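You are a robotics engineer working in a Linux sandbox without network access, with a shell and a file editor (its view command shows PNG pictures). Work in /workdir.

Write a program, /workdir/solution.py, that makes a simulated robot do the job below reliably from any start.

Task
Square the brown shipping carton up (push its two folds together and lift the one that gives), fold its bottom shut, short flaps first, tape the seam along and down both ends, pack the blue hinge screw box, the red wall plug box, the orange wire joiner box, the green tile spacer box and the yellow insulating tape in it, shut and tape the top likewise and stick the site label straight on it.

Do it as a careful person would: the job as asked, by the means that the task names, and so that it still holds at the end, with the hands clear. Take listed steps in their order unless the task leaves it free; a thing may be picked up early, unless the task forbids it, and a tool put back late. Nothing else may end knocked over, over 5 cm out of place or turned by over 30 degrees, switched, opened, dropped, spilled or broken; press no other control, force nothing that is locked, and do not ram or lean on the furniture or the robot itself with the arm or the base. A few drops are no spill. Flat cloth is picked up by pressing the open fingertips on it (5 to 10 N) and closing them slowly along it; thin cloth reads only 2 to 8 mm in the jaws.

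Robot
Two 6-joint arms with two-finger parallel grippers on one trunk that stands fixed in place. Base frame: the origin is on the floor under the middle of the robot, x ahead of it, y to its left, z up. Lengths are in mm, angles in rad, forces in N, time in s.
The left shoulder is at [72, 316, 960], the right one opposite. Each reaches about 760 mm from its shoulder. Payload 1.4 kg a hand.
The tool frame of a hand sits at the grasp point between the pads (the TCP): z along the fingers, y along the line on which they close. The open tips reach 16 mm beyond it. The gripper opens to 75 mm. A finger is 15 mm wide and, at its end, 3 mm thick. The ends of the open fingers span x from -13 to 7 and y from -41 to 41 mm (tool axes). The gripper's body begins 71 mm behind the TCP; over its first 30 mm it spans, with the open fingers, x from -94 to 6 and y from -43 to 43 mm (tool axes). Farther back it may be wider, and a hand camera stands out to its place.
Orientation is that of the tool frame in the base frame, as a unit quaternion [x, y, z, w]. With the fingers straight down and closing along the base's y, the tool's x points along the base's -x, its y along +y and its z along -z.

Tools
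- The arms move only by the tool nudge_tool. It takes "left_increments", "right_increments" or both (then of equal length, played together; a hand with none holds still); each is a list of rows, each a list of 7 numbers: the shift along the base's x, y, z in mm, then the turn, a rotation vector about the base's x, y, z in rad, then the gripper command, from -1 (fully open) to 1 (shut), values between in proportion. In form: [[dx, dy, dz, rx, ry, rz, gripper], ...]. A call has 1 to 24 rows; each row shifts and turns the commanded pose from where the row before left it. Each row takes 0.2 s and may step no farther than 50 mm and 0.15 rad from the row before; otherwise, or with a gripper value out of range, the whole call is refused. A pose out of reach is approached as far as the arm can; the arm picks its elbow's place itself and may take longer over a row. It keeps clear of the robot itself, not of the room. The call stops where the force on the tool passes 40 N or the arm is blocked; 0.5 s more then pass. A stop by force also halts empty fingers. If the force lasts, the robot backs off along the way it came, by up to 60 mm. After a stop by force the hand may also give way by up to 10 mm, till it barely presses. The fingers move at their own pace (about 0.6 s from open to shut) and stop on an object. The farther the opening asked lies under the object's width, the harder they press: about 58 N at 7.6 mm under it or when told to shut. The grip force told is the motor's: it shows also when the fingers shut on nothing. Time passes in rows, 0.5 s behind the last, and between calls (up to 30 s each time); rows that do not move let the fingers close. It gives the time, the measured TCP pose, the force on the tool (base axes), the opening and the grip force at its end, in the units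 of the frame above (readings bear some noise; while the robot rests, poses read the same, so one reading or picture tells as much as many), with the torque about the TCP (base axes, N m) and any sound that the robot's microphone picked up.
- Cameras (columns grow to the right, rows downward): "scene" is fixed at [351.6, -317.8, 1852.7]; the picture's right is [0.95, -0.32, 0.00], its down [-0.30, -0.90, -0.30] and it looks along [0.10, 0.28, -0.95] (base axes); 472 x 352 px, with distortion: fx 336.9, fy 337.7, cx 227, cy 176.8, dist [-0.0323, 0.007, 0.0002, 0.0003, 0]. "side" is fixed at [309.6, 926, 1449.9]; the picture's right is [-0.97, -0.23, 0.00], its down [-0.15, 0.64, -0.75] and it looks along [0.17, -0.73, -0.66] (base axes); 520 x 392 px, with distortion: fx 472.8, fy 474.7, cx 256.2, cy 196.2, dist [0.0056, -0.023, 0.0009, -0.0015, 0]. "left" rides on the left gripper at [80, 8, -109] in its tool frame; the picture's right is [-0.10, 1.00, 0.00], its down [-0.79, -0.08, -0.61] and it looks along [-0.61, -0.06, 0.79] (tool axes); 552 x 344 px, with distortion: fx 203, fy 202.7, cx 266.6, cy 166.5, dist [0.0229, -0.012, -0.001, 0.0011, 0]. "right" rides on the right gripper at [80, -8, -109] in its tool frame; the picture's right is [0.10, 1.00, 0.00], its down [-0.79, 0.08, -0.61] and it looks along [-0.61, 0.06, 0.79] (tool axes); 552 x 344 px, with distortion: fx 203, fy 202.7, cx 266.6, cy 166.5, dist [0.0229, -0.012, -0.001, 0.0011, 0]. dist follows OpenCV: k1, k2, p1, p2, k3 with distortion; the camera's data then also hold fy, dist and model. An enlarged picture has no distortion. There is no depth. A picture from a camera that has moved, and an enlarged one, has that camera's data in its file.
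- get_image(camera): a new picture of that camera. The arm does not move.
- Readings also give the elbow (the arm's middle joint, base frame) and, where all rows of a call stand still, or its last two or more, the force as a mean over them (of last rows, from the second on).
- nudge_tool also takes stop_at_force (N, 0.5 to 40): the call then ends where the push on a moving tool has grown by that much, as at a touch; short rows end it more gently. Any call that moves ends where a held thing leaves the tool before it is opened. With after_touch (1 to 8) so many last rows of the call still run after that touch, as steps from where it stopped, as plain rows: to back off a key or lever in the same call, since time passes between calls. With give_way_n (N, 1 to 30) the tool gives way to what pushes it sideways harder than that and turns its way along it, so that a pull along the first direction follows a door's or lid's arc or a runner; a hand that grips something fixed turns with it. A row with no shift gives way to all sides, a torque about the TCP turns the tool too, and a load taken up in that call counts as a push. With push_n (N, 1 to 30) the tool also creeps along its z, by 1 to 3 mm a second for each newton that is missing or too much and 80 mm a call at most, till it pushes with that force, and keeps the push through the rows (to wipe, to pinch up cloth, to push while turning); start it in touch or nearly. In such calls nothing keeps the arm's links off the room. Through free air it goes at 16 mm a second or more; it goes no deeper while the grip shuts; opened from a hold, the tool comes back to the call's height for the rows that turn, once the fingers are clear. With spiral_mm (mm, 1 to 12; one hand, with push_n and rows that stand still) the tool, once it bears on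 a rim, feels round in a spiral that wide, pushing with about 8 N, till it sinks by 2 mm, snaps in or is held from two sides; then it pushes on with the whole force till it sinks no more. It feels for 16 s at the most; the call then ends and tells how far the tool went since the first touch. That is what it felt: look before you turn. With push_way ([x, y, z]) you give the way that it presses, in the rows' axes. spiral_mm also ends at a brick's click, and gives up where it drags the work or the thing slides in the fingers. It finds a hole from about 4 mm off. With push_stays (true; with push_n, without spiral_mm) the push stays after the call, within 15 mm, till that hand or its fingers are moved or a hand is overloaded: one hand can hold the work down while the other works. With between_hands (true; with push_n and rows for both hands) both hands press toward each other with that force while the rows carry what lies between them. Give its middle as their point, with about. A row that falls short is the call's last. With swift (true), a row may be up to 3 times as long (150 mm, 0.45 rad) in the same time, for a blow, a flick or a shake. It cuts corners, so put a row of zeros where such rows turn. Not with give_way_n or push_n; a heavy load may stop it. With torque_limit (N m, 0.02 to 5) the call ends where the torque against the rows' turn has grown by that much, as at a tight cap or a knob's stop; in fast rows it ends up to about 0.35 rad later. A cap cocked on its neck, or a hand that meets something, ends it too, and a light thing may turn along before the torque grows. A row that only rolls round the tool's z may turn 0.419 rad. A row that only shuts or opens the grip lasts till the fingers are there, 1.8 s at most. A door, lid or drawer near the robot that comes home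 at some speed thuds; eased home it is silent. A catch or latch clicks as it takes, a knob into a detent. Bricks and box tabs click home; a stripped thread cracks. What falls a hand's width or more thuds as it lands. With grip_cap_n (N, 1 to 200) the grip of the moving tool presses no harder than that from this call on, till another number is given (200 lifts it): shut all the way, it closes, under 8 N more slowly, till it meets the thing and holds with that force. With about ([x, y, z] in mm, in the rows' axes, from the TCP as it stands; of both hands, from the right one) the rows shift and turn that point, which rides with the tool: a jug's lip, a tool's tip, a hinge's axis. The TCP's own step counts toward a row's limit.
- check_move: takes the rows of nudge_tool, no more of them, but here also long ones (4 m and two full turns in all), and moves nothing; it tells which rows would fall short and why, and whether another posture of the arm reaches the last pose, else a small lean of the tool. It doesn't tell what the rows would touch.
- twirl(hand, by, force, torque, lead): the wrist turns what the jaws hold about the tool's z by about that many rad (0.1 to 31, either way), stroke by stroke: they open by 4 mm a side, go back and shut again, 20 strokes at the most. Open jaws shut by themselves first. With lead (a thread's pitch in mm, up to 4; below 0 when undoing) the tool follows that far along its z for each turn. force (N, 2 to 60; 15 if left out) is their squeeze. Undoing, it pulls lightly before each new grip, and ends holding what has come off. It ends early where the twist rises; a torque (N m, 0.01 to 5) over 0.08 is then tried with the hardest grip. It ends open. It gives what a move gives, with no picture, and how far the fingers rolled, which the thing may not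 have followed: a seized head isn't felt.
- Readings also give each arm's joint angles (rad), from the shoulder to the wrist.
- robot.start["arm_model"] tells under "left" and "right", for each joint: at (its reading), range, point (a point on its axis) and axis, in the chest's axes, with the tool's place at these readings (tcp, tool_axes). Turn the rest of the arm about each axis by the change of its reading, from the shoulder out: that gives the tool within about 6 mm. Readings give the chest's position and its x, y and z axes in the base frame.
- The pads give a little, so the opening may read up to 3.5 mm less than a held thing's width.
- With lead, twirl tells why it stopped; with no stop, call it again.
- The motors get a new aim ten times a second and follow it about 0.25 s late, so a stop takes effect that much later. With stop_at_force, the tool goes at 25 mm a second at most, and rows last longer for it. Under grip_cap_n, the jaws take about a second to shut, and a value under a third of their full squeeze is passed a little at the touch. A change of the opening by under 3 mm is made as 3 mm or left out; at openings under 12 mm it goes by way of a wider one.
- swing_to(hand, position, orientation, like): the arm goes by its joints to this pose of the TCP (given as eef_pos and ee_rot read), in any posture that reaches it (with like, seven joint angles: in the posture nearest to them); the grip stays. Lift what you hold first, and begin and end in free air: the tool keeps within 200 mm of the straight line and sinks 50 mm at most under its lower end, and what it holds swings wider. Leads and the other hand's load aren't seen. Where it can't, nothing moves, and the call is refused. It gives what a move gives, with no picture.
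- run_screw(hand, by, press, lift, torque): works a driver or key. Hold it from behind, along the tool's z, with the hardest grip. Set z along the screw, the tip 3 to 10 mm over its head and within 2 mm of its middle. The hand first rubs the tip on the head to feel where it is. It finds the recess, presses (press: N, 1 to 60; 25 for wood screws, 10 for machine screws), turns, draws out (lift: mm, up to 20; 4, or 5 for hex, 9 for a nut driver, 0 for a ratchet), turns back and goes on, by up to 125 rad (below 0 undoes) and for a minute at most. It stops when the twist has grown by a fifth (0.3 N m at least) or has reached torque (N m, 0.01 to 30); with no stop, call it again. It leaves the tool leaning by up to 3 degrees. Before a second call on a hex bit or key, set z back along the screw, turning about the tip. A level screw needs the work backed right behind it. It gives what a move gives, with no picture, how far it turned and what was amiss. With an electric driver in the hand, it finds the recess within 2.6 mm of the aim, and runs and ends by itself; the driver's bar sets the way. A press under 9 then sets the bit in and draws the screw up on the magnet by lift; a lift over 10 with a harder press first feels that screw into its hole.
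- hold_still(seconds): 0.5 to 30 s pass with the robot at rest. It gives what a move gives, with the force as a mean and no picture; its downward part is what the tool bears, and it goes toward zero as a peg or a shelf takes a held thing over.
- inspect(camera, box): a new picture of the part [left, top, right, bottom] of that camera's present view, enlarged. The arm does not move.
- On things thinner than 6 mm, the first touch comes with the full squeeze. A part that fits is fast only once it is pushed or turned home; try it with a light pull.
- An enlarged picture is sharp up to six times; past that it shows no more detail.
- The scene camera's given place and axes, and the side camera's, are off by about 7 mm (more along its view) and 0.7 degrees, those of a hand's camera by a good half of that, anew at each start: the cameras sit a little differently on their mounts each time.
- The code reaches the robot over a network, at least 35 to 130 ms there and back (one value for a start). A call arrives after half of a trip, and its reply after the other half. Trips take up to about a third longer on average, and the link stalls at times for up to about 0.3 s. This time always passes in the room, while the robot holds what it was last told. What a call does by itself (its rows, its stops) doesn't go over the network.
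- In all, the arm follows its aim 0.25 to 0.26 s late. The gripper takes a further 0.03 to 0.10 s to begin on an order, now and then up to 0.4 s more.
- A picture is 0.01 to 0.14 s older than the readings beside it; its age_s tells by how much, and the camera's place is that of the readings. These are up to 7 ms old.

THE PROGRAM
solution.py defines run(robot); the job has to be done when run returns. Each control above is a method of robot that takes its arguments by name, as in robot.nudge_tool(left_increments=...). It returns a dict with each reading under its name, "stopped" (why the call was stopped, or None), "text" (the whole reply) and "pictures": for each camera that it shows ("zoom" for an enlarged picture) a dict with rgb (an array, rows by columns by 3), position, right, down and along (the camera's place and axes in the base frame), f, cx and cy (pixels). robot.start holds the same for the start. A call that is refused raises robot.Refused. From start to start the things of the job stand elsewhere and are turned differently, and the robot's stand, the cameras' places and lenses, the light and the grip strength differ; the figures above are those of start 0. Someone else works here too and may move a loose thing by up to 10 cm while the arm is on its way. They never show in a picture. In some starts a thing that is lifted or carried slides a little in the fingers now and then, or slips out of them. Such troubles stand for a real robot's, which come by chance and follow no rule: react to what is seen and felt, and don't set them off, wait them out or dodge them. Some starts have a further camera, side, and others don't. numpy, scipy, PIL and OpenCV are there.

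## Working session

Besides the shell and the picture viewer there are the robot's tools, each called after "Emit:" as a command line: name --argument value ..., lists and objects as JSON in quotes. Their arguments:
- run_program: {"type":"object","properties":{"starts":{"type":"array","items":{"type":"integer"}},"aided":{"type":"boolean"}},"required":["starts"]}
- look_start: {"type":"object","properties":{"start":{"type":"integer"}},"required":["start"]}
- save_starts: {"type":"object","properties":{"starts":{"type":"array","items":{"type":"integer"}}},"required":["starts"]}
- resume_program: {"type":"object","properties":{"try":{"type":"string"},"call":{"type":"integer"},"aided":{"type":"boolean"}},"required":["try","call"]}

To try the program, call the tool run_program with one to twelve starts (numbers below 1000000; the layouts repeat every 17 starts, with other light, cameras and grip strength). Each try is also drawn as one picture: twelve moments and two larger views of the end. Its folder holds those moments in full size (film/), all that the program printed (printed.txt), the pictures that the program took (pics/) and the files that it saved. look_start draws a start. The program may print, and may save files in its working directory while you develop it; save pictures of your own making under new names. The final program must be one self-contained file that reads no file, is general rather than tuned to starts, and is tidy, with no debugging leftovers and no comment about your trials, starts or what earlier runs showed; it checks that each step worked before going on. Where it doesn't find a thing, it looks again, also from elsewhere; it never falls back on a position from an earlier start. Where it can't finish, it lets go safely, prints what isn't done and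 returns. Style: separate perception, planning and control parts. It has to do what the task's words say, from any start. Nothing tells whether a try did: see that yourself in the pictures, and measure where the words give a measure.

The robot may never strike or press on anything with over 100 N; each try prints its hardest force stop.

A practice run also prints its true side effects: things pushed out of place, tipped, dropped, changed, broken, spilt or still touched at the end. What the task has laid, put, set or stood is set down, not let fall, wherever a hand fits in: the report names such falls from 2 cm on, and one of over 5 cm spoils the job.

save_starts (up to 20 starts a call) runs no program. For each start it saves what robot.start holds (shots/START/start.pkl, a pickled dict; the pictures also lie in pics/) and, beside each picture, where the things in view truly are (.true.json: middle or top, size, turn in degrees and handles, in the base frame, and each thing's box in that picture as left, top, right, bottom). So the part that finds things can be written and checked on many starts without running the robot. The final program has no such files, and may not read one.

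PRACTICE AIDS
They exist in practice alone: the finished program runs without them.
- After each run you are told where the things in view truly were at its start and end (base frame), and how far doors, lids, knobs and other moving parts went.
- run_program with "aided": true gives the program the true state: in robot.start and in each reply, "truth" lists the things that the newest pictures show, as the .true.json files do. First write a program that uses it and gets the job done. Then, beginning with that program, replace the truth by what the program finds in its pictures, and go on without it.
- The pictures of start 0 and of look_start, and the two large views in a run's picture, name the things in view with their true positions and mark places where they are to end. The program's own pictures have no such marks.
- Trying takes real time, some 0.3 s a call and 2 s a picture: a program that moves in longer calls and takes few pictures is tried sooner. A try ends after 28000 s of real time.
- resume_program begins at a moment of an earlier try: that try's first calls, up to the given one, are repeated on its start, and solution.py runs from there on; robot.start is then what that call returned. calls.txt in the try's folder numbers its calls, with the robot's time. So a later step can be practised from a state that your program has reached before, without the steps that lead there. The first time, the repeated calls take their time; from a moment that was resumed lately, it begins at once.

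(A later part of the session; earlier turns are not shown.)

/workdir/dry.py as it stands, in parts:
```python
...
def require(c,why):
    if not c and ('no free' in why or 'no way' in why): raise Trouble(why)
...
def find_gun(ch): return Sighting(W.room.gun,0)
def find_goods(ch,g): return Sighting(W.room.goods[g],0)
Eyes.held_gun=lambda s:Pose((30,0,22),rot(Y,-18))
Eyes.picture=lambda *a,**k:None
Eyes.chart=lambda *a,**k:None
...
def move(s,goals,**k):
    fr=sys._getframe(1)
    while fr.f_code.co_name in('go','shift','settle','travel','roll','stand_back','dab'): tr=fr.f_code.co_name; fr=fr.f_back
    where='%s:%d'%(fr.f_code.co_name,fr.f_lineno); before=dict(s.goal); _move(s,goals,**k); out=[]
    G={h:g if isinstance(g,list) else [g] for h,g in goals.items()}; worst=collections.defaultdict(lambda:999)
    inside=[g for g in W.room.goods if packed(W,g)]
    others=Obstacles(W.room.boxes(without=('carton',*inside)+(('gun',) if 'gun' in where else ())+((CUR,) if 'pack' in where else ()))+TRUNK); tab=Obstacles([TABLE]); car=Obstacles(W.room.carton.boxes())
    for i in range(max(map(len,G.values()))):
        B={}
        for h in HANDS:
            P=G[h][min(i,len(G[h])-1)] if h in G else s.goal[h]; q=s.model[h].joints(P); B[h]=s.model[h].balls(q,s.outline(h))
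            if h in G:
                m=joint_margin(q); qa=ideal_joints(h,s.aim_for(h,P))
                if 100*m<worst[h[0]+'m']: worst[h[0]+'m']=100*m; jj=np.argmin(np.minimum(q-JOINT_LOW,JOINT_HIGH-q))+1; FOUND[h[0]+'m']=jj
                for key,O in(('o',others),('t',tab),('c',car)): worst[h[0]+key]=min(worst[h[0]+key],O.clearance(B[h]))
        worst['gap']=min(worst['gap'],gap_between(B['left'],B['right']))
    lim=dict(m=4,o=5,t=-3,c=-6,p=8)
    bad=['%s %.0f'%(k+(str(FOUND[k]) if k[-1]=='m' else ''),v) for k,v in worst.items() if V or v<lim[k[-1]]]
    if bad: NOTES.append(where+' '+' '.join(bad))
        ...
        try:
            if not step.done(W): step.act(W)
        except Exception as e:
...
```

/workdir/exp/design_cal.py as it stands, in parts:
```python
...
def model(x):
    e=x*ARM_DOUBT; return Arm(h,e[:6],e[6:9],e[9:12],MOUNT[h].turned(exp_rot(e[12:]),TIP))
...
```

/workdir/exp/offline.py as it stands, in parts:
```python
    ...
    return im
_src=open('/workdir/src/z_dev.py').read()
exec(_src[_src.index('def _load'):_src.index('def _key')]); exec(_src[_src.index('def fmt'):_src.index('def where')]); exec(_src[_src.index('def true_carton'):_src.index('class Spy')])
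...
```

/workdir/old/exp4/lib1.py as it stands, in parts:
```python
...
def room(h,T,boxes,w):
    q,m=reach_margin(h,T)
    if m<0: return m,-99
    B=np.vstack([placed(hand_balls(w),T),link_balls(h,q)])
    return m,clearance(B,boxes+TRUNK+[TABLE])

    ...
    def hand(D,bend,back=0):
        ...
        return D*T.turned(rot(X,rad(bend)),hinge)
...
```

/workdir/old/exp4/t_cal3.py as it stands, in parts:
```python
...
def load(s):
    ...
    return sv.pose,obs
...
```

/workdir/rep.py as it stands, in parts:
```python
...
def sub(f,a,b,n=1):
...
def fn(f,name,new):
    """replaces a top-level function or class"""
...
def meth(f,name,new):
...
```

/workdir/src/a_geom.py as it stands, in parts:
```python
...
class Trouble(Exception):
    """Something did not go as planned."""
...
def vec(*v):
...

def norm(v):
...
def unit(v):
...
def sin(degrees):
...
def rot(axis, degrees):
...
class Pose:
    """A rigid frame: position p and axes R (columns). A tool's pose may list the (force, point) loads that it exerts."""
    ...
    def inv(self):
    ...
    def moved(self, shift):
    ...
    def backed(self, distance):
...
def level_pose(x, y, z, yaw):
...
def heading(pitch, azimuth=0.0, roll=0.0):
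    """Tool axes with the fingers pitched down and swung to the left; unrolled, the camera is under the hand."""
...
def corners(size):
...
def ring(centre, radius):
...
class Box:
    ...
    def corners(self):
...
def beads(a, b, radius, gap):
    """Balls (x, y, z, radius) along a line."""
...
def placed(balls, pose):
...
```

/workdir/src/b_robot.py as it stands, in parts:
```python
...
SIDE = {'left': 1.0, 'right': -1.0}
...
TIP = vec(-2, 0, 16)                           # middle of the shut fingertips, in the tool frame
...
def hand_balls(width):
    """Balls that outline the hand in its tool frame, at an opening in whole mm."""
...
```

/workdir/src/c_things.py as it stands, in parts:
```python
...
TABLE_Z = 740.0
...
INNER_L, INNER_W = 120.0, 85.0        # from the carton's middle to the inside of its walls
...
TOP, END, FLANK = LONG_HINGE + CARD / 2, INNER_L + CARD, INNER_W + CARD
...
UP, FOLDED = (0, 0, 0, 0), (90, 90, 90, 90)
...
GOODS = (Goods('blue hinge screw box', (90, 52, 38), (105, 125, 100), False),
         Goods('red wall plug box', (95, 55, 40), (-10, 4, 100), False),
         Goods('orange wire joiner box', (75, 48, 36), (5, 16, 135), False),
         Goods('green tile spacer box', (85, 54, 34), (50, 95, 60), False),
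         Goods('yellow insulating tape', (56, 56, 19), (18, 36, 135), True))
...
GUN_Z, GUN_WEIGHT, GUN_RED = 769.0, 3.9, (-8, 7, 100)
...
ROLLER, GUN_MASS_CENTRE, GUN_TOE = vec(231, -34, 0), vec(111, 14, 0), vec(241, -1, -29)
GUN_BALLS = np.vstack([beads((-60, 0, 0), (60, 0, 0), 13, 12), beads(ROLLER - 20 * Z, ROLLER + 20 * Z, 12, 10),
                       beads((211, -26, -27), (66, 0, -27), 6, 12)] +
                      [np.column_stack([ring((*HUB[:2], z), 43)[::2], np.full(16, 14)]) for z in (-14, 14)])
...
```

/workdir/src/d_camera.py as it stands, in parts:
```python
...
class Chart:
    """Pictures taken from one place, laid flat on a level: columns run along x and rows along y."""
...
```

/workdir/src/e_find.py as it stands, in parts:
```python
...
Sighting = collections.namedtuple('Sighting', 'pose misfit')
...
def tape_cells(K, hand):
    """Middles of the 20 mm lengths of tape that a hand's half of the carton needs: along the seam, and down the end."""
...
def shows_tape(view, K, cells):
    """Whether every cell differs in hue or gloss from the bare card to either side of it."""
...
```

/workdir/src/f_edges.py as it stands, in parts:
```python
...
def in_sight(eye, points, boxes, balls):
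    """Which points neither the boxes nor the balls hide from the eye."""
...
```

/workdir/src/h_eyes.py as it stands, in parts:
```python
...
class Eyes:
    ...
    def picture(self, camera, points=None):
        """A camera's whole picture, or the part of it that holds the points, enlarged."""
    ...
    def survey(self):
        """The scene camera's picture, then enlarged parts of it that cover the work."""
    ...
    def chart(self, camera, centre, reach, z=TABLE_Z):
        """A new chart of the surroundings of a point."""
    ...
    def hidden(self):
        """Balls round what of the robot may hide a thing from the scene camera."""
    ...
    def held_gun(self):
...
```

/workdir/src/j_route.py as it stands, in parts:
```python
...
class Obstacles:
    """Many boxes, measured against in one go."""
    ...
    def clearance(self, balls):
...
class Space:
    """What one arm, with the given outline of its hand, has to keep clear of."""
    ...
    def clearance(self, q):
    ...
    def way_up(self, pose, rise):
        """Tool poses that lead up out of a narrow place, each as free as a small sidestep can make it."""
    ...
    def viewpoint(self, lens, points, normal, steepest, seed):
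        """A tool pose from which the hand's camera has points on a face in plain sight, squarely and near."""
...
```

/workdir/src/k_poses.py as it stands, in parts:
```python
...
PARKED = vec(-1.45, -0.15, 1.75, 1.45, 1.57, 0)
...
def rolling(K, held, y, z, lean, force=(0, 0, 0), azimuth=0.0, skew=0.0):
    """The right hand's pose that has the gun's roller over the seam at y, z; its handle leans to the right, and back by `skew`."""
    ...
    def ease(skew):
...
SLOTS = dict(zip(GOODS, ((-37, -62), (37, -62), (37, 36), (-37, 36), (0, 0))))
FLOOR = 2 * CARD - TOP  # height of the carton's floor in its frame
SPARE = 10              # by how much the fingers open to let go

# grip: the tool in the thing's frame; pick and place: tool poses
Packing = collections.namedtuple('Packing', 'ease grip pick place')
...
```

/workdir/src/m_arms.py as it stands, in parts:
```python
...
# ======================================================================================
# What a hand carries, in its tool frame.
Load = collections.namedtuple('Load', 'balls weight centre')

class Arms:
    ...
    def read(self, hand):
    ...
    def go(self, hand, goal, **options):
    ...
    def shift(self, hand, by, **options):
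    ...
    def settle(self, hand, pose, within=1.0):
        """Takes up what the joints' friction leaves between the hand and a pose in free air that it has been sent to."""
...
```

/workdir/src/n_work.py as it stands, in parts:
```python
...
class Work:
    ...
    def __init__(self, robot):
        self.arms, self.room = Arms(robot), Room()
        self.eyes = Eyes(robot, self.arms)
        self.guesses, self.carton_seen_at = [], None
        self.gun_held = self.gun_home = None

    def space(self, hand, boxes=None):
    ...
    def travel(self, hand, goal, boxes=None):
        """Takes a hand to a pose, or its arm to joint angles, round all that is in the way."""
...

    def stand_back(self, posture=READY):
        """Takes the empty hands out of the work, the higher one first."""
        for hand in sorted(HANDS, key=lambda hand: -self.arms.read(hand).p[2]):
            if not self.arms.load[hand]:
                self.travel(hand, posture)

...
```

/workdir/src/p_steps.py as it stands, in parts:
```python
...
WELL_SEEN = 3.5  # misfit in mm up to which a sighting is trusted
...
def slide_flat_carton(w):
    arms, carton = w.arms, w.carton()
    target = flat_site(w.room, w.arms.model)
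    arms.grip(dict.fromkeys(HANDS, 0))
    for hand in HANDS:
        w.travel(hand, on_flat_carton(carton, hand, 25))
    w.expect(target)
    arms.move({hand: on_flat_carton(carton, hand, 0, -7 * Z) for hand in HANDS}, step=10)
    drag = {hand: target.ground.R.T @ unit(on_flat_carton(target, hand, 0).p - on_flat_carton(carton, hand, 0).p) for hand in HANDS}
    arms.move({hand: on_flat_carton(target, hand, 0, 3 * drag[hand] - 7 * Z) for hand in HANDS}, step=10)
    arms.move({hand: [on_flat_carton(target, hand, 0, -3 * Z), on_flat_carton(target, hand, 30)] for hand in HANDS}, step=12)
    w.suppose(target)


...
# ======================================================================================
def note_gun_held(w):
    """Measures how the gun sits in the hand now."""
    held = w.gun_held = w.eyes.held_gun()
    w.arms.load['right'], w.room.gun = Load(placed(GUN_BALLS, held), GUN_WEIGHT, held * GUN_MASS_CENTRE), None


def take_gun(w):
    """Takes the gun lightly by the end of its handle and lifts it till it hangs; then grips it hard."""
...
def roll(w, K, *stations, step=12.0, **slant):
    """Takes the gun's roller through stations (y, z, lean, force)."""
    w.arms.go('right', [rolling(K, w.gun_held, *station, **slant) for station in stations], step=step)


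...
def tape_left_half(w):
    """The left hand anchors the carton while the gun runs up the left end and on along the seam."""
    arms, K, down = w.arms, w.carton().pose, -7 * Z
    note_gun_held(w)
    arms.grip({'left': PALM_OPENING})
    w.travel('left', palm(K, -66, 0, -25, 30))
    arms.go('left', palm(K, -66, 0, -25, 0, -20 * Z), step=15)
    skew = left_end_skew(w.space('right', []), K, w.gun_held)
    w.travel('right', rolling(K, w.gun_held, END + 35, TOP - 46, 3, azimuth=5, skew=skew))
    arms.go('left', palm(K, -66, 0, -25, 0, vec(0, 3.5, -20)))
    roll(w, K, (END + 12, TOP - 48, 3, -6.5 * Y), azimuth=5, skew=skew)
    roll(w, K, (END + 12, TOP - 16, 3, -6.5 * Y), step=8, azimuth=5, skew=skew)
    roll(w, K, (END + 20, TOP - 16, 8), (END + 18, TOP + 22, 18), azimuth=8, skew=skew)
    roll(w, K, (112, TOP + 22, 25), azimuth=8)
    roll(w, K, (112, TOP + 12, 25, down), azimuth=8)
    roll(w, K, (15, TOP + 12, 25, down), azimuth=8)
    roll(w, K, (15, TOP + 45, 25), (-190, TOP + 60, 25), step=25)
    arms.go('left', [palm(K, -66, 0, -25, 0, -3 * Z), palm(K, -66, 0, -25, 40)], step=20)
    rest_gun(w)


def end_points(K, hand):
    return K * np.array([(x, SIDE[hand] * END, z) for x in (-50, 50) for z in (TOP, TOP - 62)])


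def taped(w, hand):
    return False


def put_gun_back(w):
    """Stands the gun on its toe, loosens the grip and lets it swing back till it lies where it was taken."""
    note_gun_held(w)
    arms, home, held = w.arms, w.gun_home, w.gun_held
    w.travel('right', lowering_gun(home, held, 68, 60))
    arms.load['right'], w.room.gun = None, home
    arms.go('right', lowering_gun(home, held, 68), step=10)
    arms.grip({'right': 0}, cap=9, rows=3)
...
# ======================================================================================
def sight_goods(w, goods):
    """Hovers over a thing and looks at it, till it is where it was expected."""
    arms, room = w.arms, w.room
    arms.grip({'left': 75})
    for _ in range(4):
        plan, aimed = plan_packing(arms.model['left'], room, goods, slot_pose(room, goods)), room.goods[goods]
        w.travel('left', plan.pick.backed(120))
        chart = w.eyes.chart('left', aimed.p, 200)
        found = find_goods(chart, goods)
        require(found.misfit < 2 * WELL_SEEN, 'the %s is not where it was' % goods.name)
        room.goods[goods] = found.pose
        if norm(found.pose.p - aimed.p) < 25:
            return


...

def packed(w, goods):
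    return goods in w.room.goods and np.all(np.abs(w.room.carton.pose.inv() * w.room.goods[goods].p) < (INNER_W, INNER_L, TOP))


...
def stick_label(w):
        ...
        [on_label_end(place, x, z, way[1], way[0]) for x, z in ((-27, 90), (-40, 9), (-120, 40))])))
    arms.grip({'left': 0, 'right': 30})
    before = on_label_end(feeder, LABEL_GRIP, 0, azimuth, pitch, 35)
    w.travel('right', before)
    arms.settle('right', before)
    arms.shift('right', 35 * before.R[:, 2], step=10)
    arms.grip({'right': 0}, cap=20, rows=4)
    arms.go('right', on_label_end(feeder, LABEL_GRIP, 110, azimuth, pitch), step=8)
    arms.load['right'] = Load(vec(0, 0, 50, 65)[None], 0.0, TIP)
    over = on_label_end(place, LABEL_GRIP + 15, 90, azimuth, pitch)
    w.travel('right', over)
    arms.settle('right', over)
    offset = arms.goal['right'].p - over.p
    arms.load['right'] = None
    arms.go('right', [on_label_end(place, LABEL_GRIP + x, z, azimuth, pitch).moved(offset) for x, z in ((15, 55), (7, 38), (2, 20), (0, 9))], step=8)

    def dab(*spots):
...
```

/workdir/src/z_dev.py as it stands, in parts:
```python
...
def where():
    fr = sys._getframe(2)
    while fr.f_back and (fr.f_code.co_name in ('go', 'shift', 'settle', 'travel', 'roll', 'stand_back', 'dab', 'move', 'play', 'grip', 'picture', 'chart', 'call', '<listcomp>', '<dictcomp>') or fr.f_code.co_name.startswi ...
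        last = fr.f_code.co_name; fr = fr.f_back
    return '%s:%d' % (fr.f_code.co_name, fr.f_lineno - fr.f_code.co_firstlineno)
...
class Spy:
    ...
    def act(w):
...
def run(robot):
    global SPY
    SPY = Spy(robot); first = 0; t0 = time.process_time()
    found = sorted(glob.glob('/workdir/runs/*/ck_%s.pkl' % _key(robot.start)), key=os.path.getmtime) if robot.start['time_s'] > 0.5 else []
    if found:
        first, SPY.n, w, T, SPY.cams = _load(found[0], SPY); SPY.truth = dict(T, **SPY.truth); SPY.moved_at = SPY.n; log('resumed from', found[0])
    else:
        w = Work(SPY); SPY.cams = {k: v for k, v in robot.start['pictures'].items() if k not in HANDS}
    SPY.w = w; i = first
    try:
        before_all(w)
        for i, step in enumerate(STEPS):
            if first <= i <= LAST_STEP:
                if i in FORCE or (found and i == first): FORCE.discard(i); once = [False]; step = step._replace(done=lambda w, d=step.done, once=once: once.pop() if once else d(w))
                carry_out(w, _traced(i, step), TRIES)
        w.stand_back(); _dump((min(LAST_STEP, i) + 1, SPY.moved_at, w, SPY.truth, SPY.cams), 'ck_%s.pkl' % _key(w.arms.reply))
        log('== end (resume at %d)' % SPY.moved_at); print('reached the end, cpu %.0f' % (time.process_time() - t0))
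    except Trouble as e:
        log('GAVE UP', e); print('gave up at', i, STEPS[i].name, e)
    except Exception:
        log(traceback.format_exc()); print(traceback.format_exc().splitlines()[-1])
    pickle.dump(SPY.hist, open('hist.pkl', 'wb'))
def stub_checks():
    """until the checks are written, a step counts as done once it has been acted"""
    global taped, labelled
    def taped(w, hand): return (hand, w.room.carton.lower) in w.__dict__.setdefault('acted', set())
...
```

```bash
cd /workdir; python3 - <<'E'
from rep import *
sub('m_arms.py','''# What a hand carries, in its tool frame.
Load = collections.namedtuple('Load', 'balls weight centre')''','''# What a hand carries: the thing's pose, balls round it and its centre of mass, all in the tool frame, and its weight.
Load = collections.namedtuple('Load', 'pose balls centre weight')''')
sub('n_work.py','self.gun_held = self.gun_home = None','self.gun_home, self.attempt = None, 0')
sub('n_work.py','''    def stand_back(''','''    def see(self, hand, points, normal=Z):
        """An enlarged picture of points on a face: by the scene camera if it has them in plain sight, else by the hand."""
        eye = self.eyes.scene.p
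        if unit(eye - points[0]) @ normal > 0.6 and in_sight(eye, points + 3 * normal, self.room.boxes(), self.eyes.hidden()).all():
            return self.eyes.picture('scene', np.vstack([points + 15, points - 15]))
        return self.look(hand, points, normal)

    def stand_back(''')
fn('p_steps.py','note_gun_held','''
def note_gun_held(w):
    """Measures how the gun sits in the hand now."""
    held = w.eyes.held_gun()
    w.arms.load['right'], w.room.gun = Load(held, placed(GUN_BALLS, held), held * GUN_MASS_CENTRE, GUN_WEIGHT), None
    return held
''')
sub('p_steps.py','''    note_gun_held(w)
    arms, home, held = w.arms, w.gun_home, w.gun_held
''','''    arms, home, held = w.arms, w.gun_home, note_gun_held(w)
''')
sub('p_steps.py','''    arms, K, down = w.arms, w.carton().pose, -7 * Z
    note_gun_held(w)
''','''    arms, K, held, down = w.arms, w.carton().pose, note_gun_held(w), -7 * Z
''')
sub('p_steps.py','''    arms, carton = w.arms, w.carton()
    K, shut, down =''','''    arms, carton, held = w.arms, w.carton(), note_gun_held(w)
    K, shut, down =''')
sub('p_steps.py','rolling(K, w.gun_held, *station',"rolling(K, w.arms.load['right'].pose, *station")
sub('p_steps.py','w.gun_held','held',0)
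fn('p_steps.py','end_points','')
fn('p_steps.py','taped','''
def taped(w, hand):
    """Whether the half of the seam toward a hand, and that end of the carton, show tape."""
    carton = w.carton()
    K, (seam, leg) = carton.pose, tape_cells(carton.pose, hand)

    def shown(camera, cells, normal):
        return shows_tape(w.see(camera, np.vstack([cells + x * K.R[:, 0] for x in (-42, 0, 42)]), normal), K, cells)

    return carton.upper == FOLDED and shown('left', seam, Z) and shown(hand, leg, SIDE[hand] * K.R[:, 1])
''')
sub('p_steps.py','''Load(vec(0, 0, 50, 65)[None], 0.0, TIP)''','''Load(Pose(), vec(0, 0, 50, 65)[None], TIP, 0.0)''')
# packing
s=open('/workdir/src/k_poses.py').read(); i=s.index('# grip: the tool')
s=s[:i]+'''# grip: the tool in the thing's frame; pick: the tool's pose
Taking = collections.namedtuple('Taking', 'ease grip pick')


def goods_balls(goods):
    length, width, height = goods.size
    if goods.round:
        return np.column_stack([ring((0, 0, 0), (length - height) / 2)[::3], np.full(11, height / 2)])
    ends = corners(vec(length, width, height) - 8)
    return np.vstack([beads(a, b, 4, 15) for a, b in zip(ends[:4], ends[4:])])


def grips(goods):
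    """Ways to hold a thing across its width, from above, each with how awkward it is."""
    height = goods.size[2]
    for tilt, along in itertools.product((-10, -5, 0, 5, 10, 15, 20, 25, 30, 40, 50), (0,) if goods.round else (-22, -11, 0, 11, 22)):
        rise = max(height / 2 - 6, 22 - height / 2 + 6 * sin(abs(tilt)))
        yield abs(tilt) / 15 + abs(along) / 22, Pose((along, 0, rise), heading(90 - tilt, 180))


def setting_down(space, goods, grip, places):
    """The easiest tool pose that sets a thing down at one of the places, if need be tipped on its lower edge; and its ease."""
    poses = [((place * Pose(R=rot(X, lean))).moved(goods.size[1] / 2 * sin(abs(lean)) * Z) * grip, lean, place)
             for place in places for lean in (0, -6, 6, -12, 12)]
    return max(((space.ease(pose, 7) - abs(lean) / 8, pose, place) for pose, lean, place in poses), key=lambda way: way[0])


def plan_taking(arm, room, goods, places):
    """The grip that suits both taking a thing from where it lies and setting it down at one of the places."""
    boxes, lying, width = room.boxes(without=(goods,)), room.goods[goods], goods.size[1]
    picking, placing = Space(arm, hand_balls(min(75, width + 20)), boxes), Space(arm, hand_balls(width + SPARE), boxes)
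    plans = [Taking(-math.inf, None, None)]
    for strain, grip in grips(goods):
        place_ease = setting_down(placing, goods, grip, places)[0]
        if place_ease > 0:
            picks = [(lying * Pose(R=rot(Z, turn) @ rot(X, lean)) * grip, lean)
                     for turn in range(0, 360, 20 if goods.round else 180) for lean in (0, -12, 12, -24, 24, -36, 36)]
            pick_ease, pick = max(((min(picking.ease(pose, 7), picking.ease(pose.backed(45), 7)) - lean ** 2 / 140, pose)
                                   for pose, lean in picks), key=lambda way: way[0])
            plans.append(Taking(pick_ease + place_ease - strain, grip, pick))
    return max(plans, key=lambda plan: plan.ease)


def slot_pose(room, goods):
    x, y = SLOTS[goods]
    under = GOODS[2].size[2] if goods.round else 0
    return room.carton.pose * level_pose(x, y, FLOOR + under + goods.size[2] / 2, 90)


def clearing(room, goods):
    """Poses at a free spot of the table near the left arm, where a thing can be set down to take it anew."""
    others = Obstacles(room.boxes(without=(goods,)))
    spots = [vec(x, y, TABLE_Z + goods.size[2] / 2) for x in range(390, 560, 20) for y in range(220, 420, 20)]
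    spot = max(spots, key=lambda spot: min(105, others.clearance(np.append(spot, 0)[None])) - norm(spot[:2] - (440, 300)) / 20)
    return [level_pose(*spot, yaw) for yaw in (180, 135, 225)]
'''
open('/workdir/src/k_poses.py','w').write(s)
s=open('/workdir/src/p_steps.py').read(); i=s.index('def sight_goods'); j=s.index('# =====',s.index('def packed'))
s=s[:i]+'''def in_carton(carton, pose):
    return bool(np.all(np.abs(carton.pose.inv() * pose.p) < (INNER_W, INNER_L, TOP)))


def note_goods(w, chart, near=math.inf):
    """Notes those of the things yet to be packed that the chart shows well, and gives them."""
    loose = [goods for goods in GOODS if goods not in w.packed]
    sightings = {goods: find_goods(chart, goods) for goods in loose}
    seen = {goods: found.pose for goods, found in sightings.items() if found.misfit < WELL_SEEN}
    w.room.goods.update(seen)
    return seen


def search_goods(w, goods):
    """Looks for a thing with the scene camera, then from the left hand over its side of the table."""
    w.room.goods.pop(goods, None)
    w.stand_back(PARKED)
    area = (150, -350), (850, 680), TABLE_Z
    if goods in note_goods(w, Chart(w.eyes.survey(), *area)):
        return
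    for x, y in ((400, 400), (420, 220), (600, 420), (600, 220), (280, 420)):
        if goods in note_goods(w, Chart([w.look('left', corners((160, 160, 0)) + (x, y, TABLE_Z + 45), enlarged=False)], *area)):
            return
    raise Trouble('the %s is not to be found' % goods.name)


def plan_for(w, goods):
    """How to take a thing, and where to put it: in its slot or, if no grip suits that, nearer on the table."""
    arm, slot = w.arms.model['left'], [slot_pose(w.room, goods)]
    direct = plan_taking(arm, w.room, goods, slot)
    if direct.ease > 4:
        return direct, slot
    nearer = clearing(w.room, goods)
    roundabout = plan_taking(arm, w.room, goods, nearer)
    require(max(direct.ease, roundabout.ease) > -20, 'the %s is out of reach' % goods.name)
    return (roundabout, nearer) if roundabout.ease > direct.ease + 4 else (direct, slot)


def sight_goods(w, goods):
    """Hovers over a thing and looks at it, till it is where it was expected."""
    w.arms.grip({'left': 75})
    for _ in range(4):
        if goods not in w.room.goods:
            search_goods(w, goods)
        aimed = w.room.goods[goods]
        w.travel('left', plan_for(w, goods)[0].pick.backed(110))
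        if goods not in note_goods(w, w.eyes.chart('left', aimed.p, 220)):
            del w.room.goods[goods]
        elif norm(w.room.goods[goods].p - aimed.p) < 25:
            return
    raise Trouble('the %s is not to be made out from the hand' % goods.name)


def pick_up(w, goods, plan):
    arms, width = w.arms, goods.size[1]
    arms.grip({'left': min(75, width + 20)})
    w.travel('left', plan.pick.backed(45))
    arms.settle('left', plan.pick.backed(45), 1.5)
    arms.shift('left', 45 * plan.pick.R[:, 2], step=12)
    require(norm(arms.read('left').p - plan.pick.p) < 9, 'the fingers do not get round the %s' % goods.name)
    arms.grip({'left': 0}, cap=14, rows=5)
    require(abs(arms.width('left') - width) < 7, 'the %s is not between the fingers' % goods.name)
    held = plan.grip.inv()
    arms.load['left'] = Load(held, placed(goods_balls(goods), held), held.p, 1.0)
    del w.room.goods[goods]
    arms.go('left', plan.pick.moved(55 * Z).backed(25), step=15)


def set_down(w, goods, places):
    arms, width = w.arms, goods.size[1]
    opened = Space(arms.model['left'], hand_balls(width + SPARE), w.room.boxes())
    _, pose, place = setting_down(opened, goods, arms.load['left'].pose.inv(), places)
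    inside = in_carton(w.room.carton, place)
    way = w.space('left').way_up(pose.moved(4 * Z), 185 if inside else 50)
    w.travel('left', way[-1])
    arms.go('left', way[-2::-1] + [pose], step=16)
    require(arms.read('left').p[2] < pose.p[2] + 12, 'the %s does not go down into its place' % goods.name)
    arms.load['left'], w.room.goods[goods] = None, place
    arms.grip({'left': width + SPARE})
    arms.go('left', way, step=20, loose=True)


def pack(w, goods):
    if w.arms.load['left']:
        places = [slot_pose(w.room, goods)]
    else:
        w.carton()
        sight_goods(w, goods)
        plan, places = plan_for(w, goods)
        pick_up(w, goods, plan)
    set_down(w, goods, places)


def packed(w, goods):
    """Whether the thing, unless it is known to be elsewhere, shows inside the carton."""
    if w.arms.load['left'] or goods in w.room.goods and not in_carton(w.room.carton, w.room.goods[goods]):
        return False
    w.packed.add(goods)
    K = w.room.carton.pose
    w.look('left', w.room.goods[goods] * (corners((40, 30, 0)) + goods.size[2] / 2 * Z))
    return True


'''+s[j:]
open('/workdir/src/p_steps.py','w').write(s)
meth('n_work.py','look','''
    def look(self, hand, points, normal=Z, enlarged=True):
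        """Takes a hand to where it sees points on a face well, and gives a picture of them."""
        steepest = 40 if self.arms.load[hand] else 110
        self.travel(hand, self.space(hand).viewpoint(self.eyes.lenses[hand], points + 3 * normal, normal, steepest, self.arms.moves))
        return self.eyes.picture(hand, np.vstack([points + 15, points - 15]) if enlarged else None)
''')
sub('n_work.py','self.gun_home, self.attempt = None, 0','self.gun_home, self.packed, self.attempt = None, set(), 0')
sub('p_steps.py',"+ goods.size[2] / 2 * Z))","+ goods.size[2] / 2 * Z), enlarged=False)")
sub('p_steps.py',"def note_goods(w, chart, near=math.inf)","def note_goods(w, chart)")
sub('z_dev.py',"w.gun_held","w.arms.load['right'].pose",0)
sub('z_dev.py',"'picture', 'chart',","'picture', 'chart', 'look', 'see',")
fn('z_dev.py','stub_checks','')
sub('z_dev.py',"    SPY.w = w; i = first","    SPY.w = w; i = first; w.__dict__.setdefault('packed', set()); w.__dict__.setdefault('attempt', 0)")
s=open('/workdir/dry.py').read()
s=s.replace("def find_goods(ch,g): return Sighting(W.room.goods[g],0)","def find_goods(ch,g): return Sighting(W.room.goods[g],0)\ndef shows_tape(v,K,cells): return (tuple(cells[0].round(-1)[1:]>(-15,0)),W.room.carton.lower) in TAPED or step.name.startswith('taping') and ACTED[0]\nTAPED=set(); ACTED=[False]")
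s=s.replace("            if not step.done(W): step.act(W)","            ACTED[0]=False\n            for k in range(3):\n                if step.done(W) or k and not CUR: break\n                step.act(W); ACTED[0]=True\n                if k: NOTES.append('second go')")
s=s.replace("inside=[g for g in W.room.goods if packed(W,g)]","inside=[g for g in W.room.goods if in_carton(W.room.carton,W.room.goods[g])]").replace("if 'pack' in where else","if CUR else")
open('/workdir/dry.py','w').write(s)
E
(for i in 0 1 2 3 4 5 6 7; do ./dry.py $i $((i+8)) $([ $i = 0 ] && echo 16) > /tmp/d$i.txt 2>&1 & done; wait); nproc; cat /tmp/d?.txt | grep -E '^(==|1[89]|2[0-2])|FAIL|Error' | cut -c1-100 | tr '\n' ';' | sed 's/;==/\n/g'
```

```text
2
== layout 0 calls 322 robot 730 s cpu 184;19 second go;19 second go;20 second go;21 second go;21 second go;22 second go;FAIL taping the top's right half: the right hand has no place to look from
 layout 8 calls 86 robot 227 s cpu 26;FAIL taping the bottom's right half: the right hand has no place to look from
 layout 16 calls 322 robot 719 s cpu 84;19 second go;19 second go;20 sight_goods:444 lm3 -13;20 pick_up:455 lm3 -11;20 pick_up:464 lm3 -13;20 set_down:473 lm3 -1;20 second go;20 second go;21 sight_goods:444 lc -13;21 pick_up:455 lc -12;21 second go;21 second go;22 pick_up:464 lm3 -3;22 set_down:473 lm3 -3;FAIL taping the top's right half: the right hand has no place to look from
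 layout 1 calls 86 robot 230 s cpu 40;FAIL taping the bottom's right half: the right hand has no place to look from
 layout 9 calls 337 robot 754 s cpu 200;19 second go;19 second go;20 second go;20 second go;21 sight_goods:444 lm3 -13;21 pick_up:455 lm4 -5;21 second go;21 sight_goods:444 lm3 -13;21 pick_up:455 lm4 -5;21 second go;22 second go;FAIL taping the top's right half: the right hand has no place to look from
 layout 2 calls 93 robot 249 s cpu 38;FAIL taping the bottom's right half: the right hand has no place to look from
 layout 10 calls 304 robot 699 s cpu 179;19 second go;19 second go;21 sight_goods:444 lm3 -13;21 pick_up:455 lm4 -3;21 pick_up:464 lm3 -13;21 set_down:473 lm3 -1;21 second go;21 second go;FAIL taping the top's right half: the right hand has no place to look from
 layout 3 calls 315 robot 725 s cpu 191;18 pick_up:464 lm3 -13;18 set_down:473 lm3 -11;19 second go;19 second go;21 second go;21 second go;22 sight_goods:444 lm3 -13;22 pick_up:455 lm4 -1;22 pick_up:464 lm4 2;22 set_down:473 lm4 2;22 second go;FAIL taping the top's right half: the right hand has no place to look from
 layout 11 calls 305 robot 706 s cpu 95;19 second go;19 second go;21 second go;21 second go;22 sight_goods:444 lm3 -13;22 pick_up:455 lm4 -0;FAIL taping the top's right half: the right hand has no place to look from
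 layout 4 calls 93 robot 250 s cpu 42;FAIL taping the bottom's right half: the right hand has no place to look from
 layout 12 calls 91 robot 250 s cpu 46;FAIL taping the bottom's right half: the right hand has no place to look from
 layout 5 calls 91 robot 248 s cpu 43;FAIL taping the bottom's right half: the right hand has no place to look from
 layout 13 calls 315 robot 715 s cpu 178;18 second go;19 second go;19 second go;21 second go;21 second go;FAIL taping the top's right half: the right hand has no place to look from
 layout 6 calls 91 robot 247 s cpu 52;FAIL taping the bottom's right half: the right hand has no place to look from
 layout 14 calls 91 robot 248 s cpu 43;FAIL taping the bottom's right half: the right hand has no place to look from
 layout 7 calls 304 robot 703 s cpu 175;19 second go;19 second go;21 pick_up:464 lm3 -13;21 set_down:473 lm3 1;21 second go;21 second go;22 sight_goods:444 lm3 -13;22 pick_up:455 lm3 -3;22 pick_up:464 lm3 -13;22 set_down:473 lm3 -11;FAIL taping the top's right half: the right hand has no place to look from
 layout 15 calls 304 robot 711 s cpu 105;19 second go;19 second go;21 second go;21 second go;22 sight_goods:444 lm3 -13;22 pick_up:455 lm3 -2;22 pick_up:464 lm3 -3;22 set_down:473 lm3 -3;FAIL taping the top's right half: the right hand has no place to look from;
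```

```bash
cd /workdir; wc -l src/*; ls; ls exp
```

```text
   152 src/a_geom.py
   112 src/b_robot.py
    98 src/c_things.py
   104 src/d_camera.py
    80 src/e_find.py
   156 src/f_edges.py
   108 src/g_calib.py
    52 src/h_eyes.py
   131 src/j_route.py
   278 src/k_poses.py
   113 src/m_arms.py
    60 src/n_work.py
   542 src/p_steps.py
    67 src/q_run.py
   179 src/z_dev.py
  2232 total
__pycache__
br
cfg.sh
dry.py
exp
lg
mk.sh
old
pics
pv.py
rep.py
runs
sheet.py
shots
solution.py
src
start0
v
cfg.py
design_cal.py
offline.py
s1.py
t1.py
t_cal.py
t_held.py
t_tape.py
x.py
```

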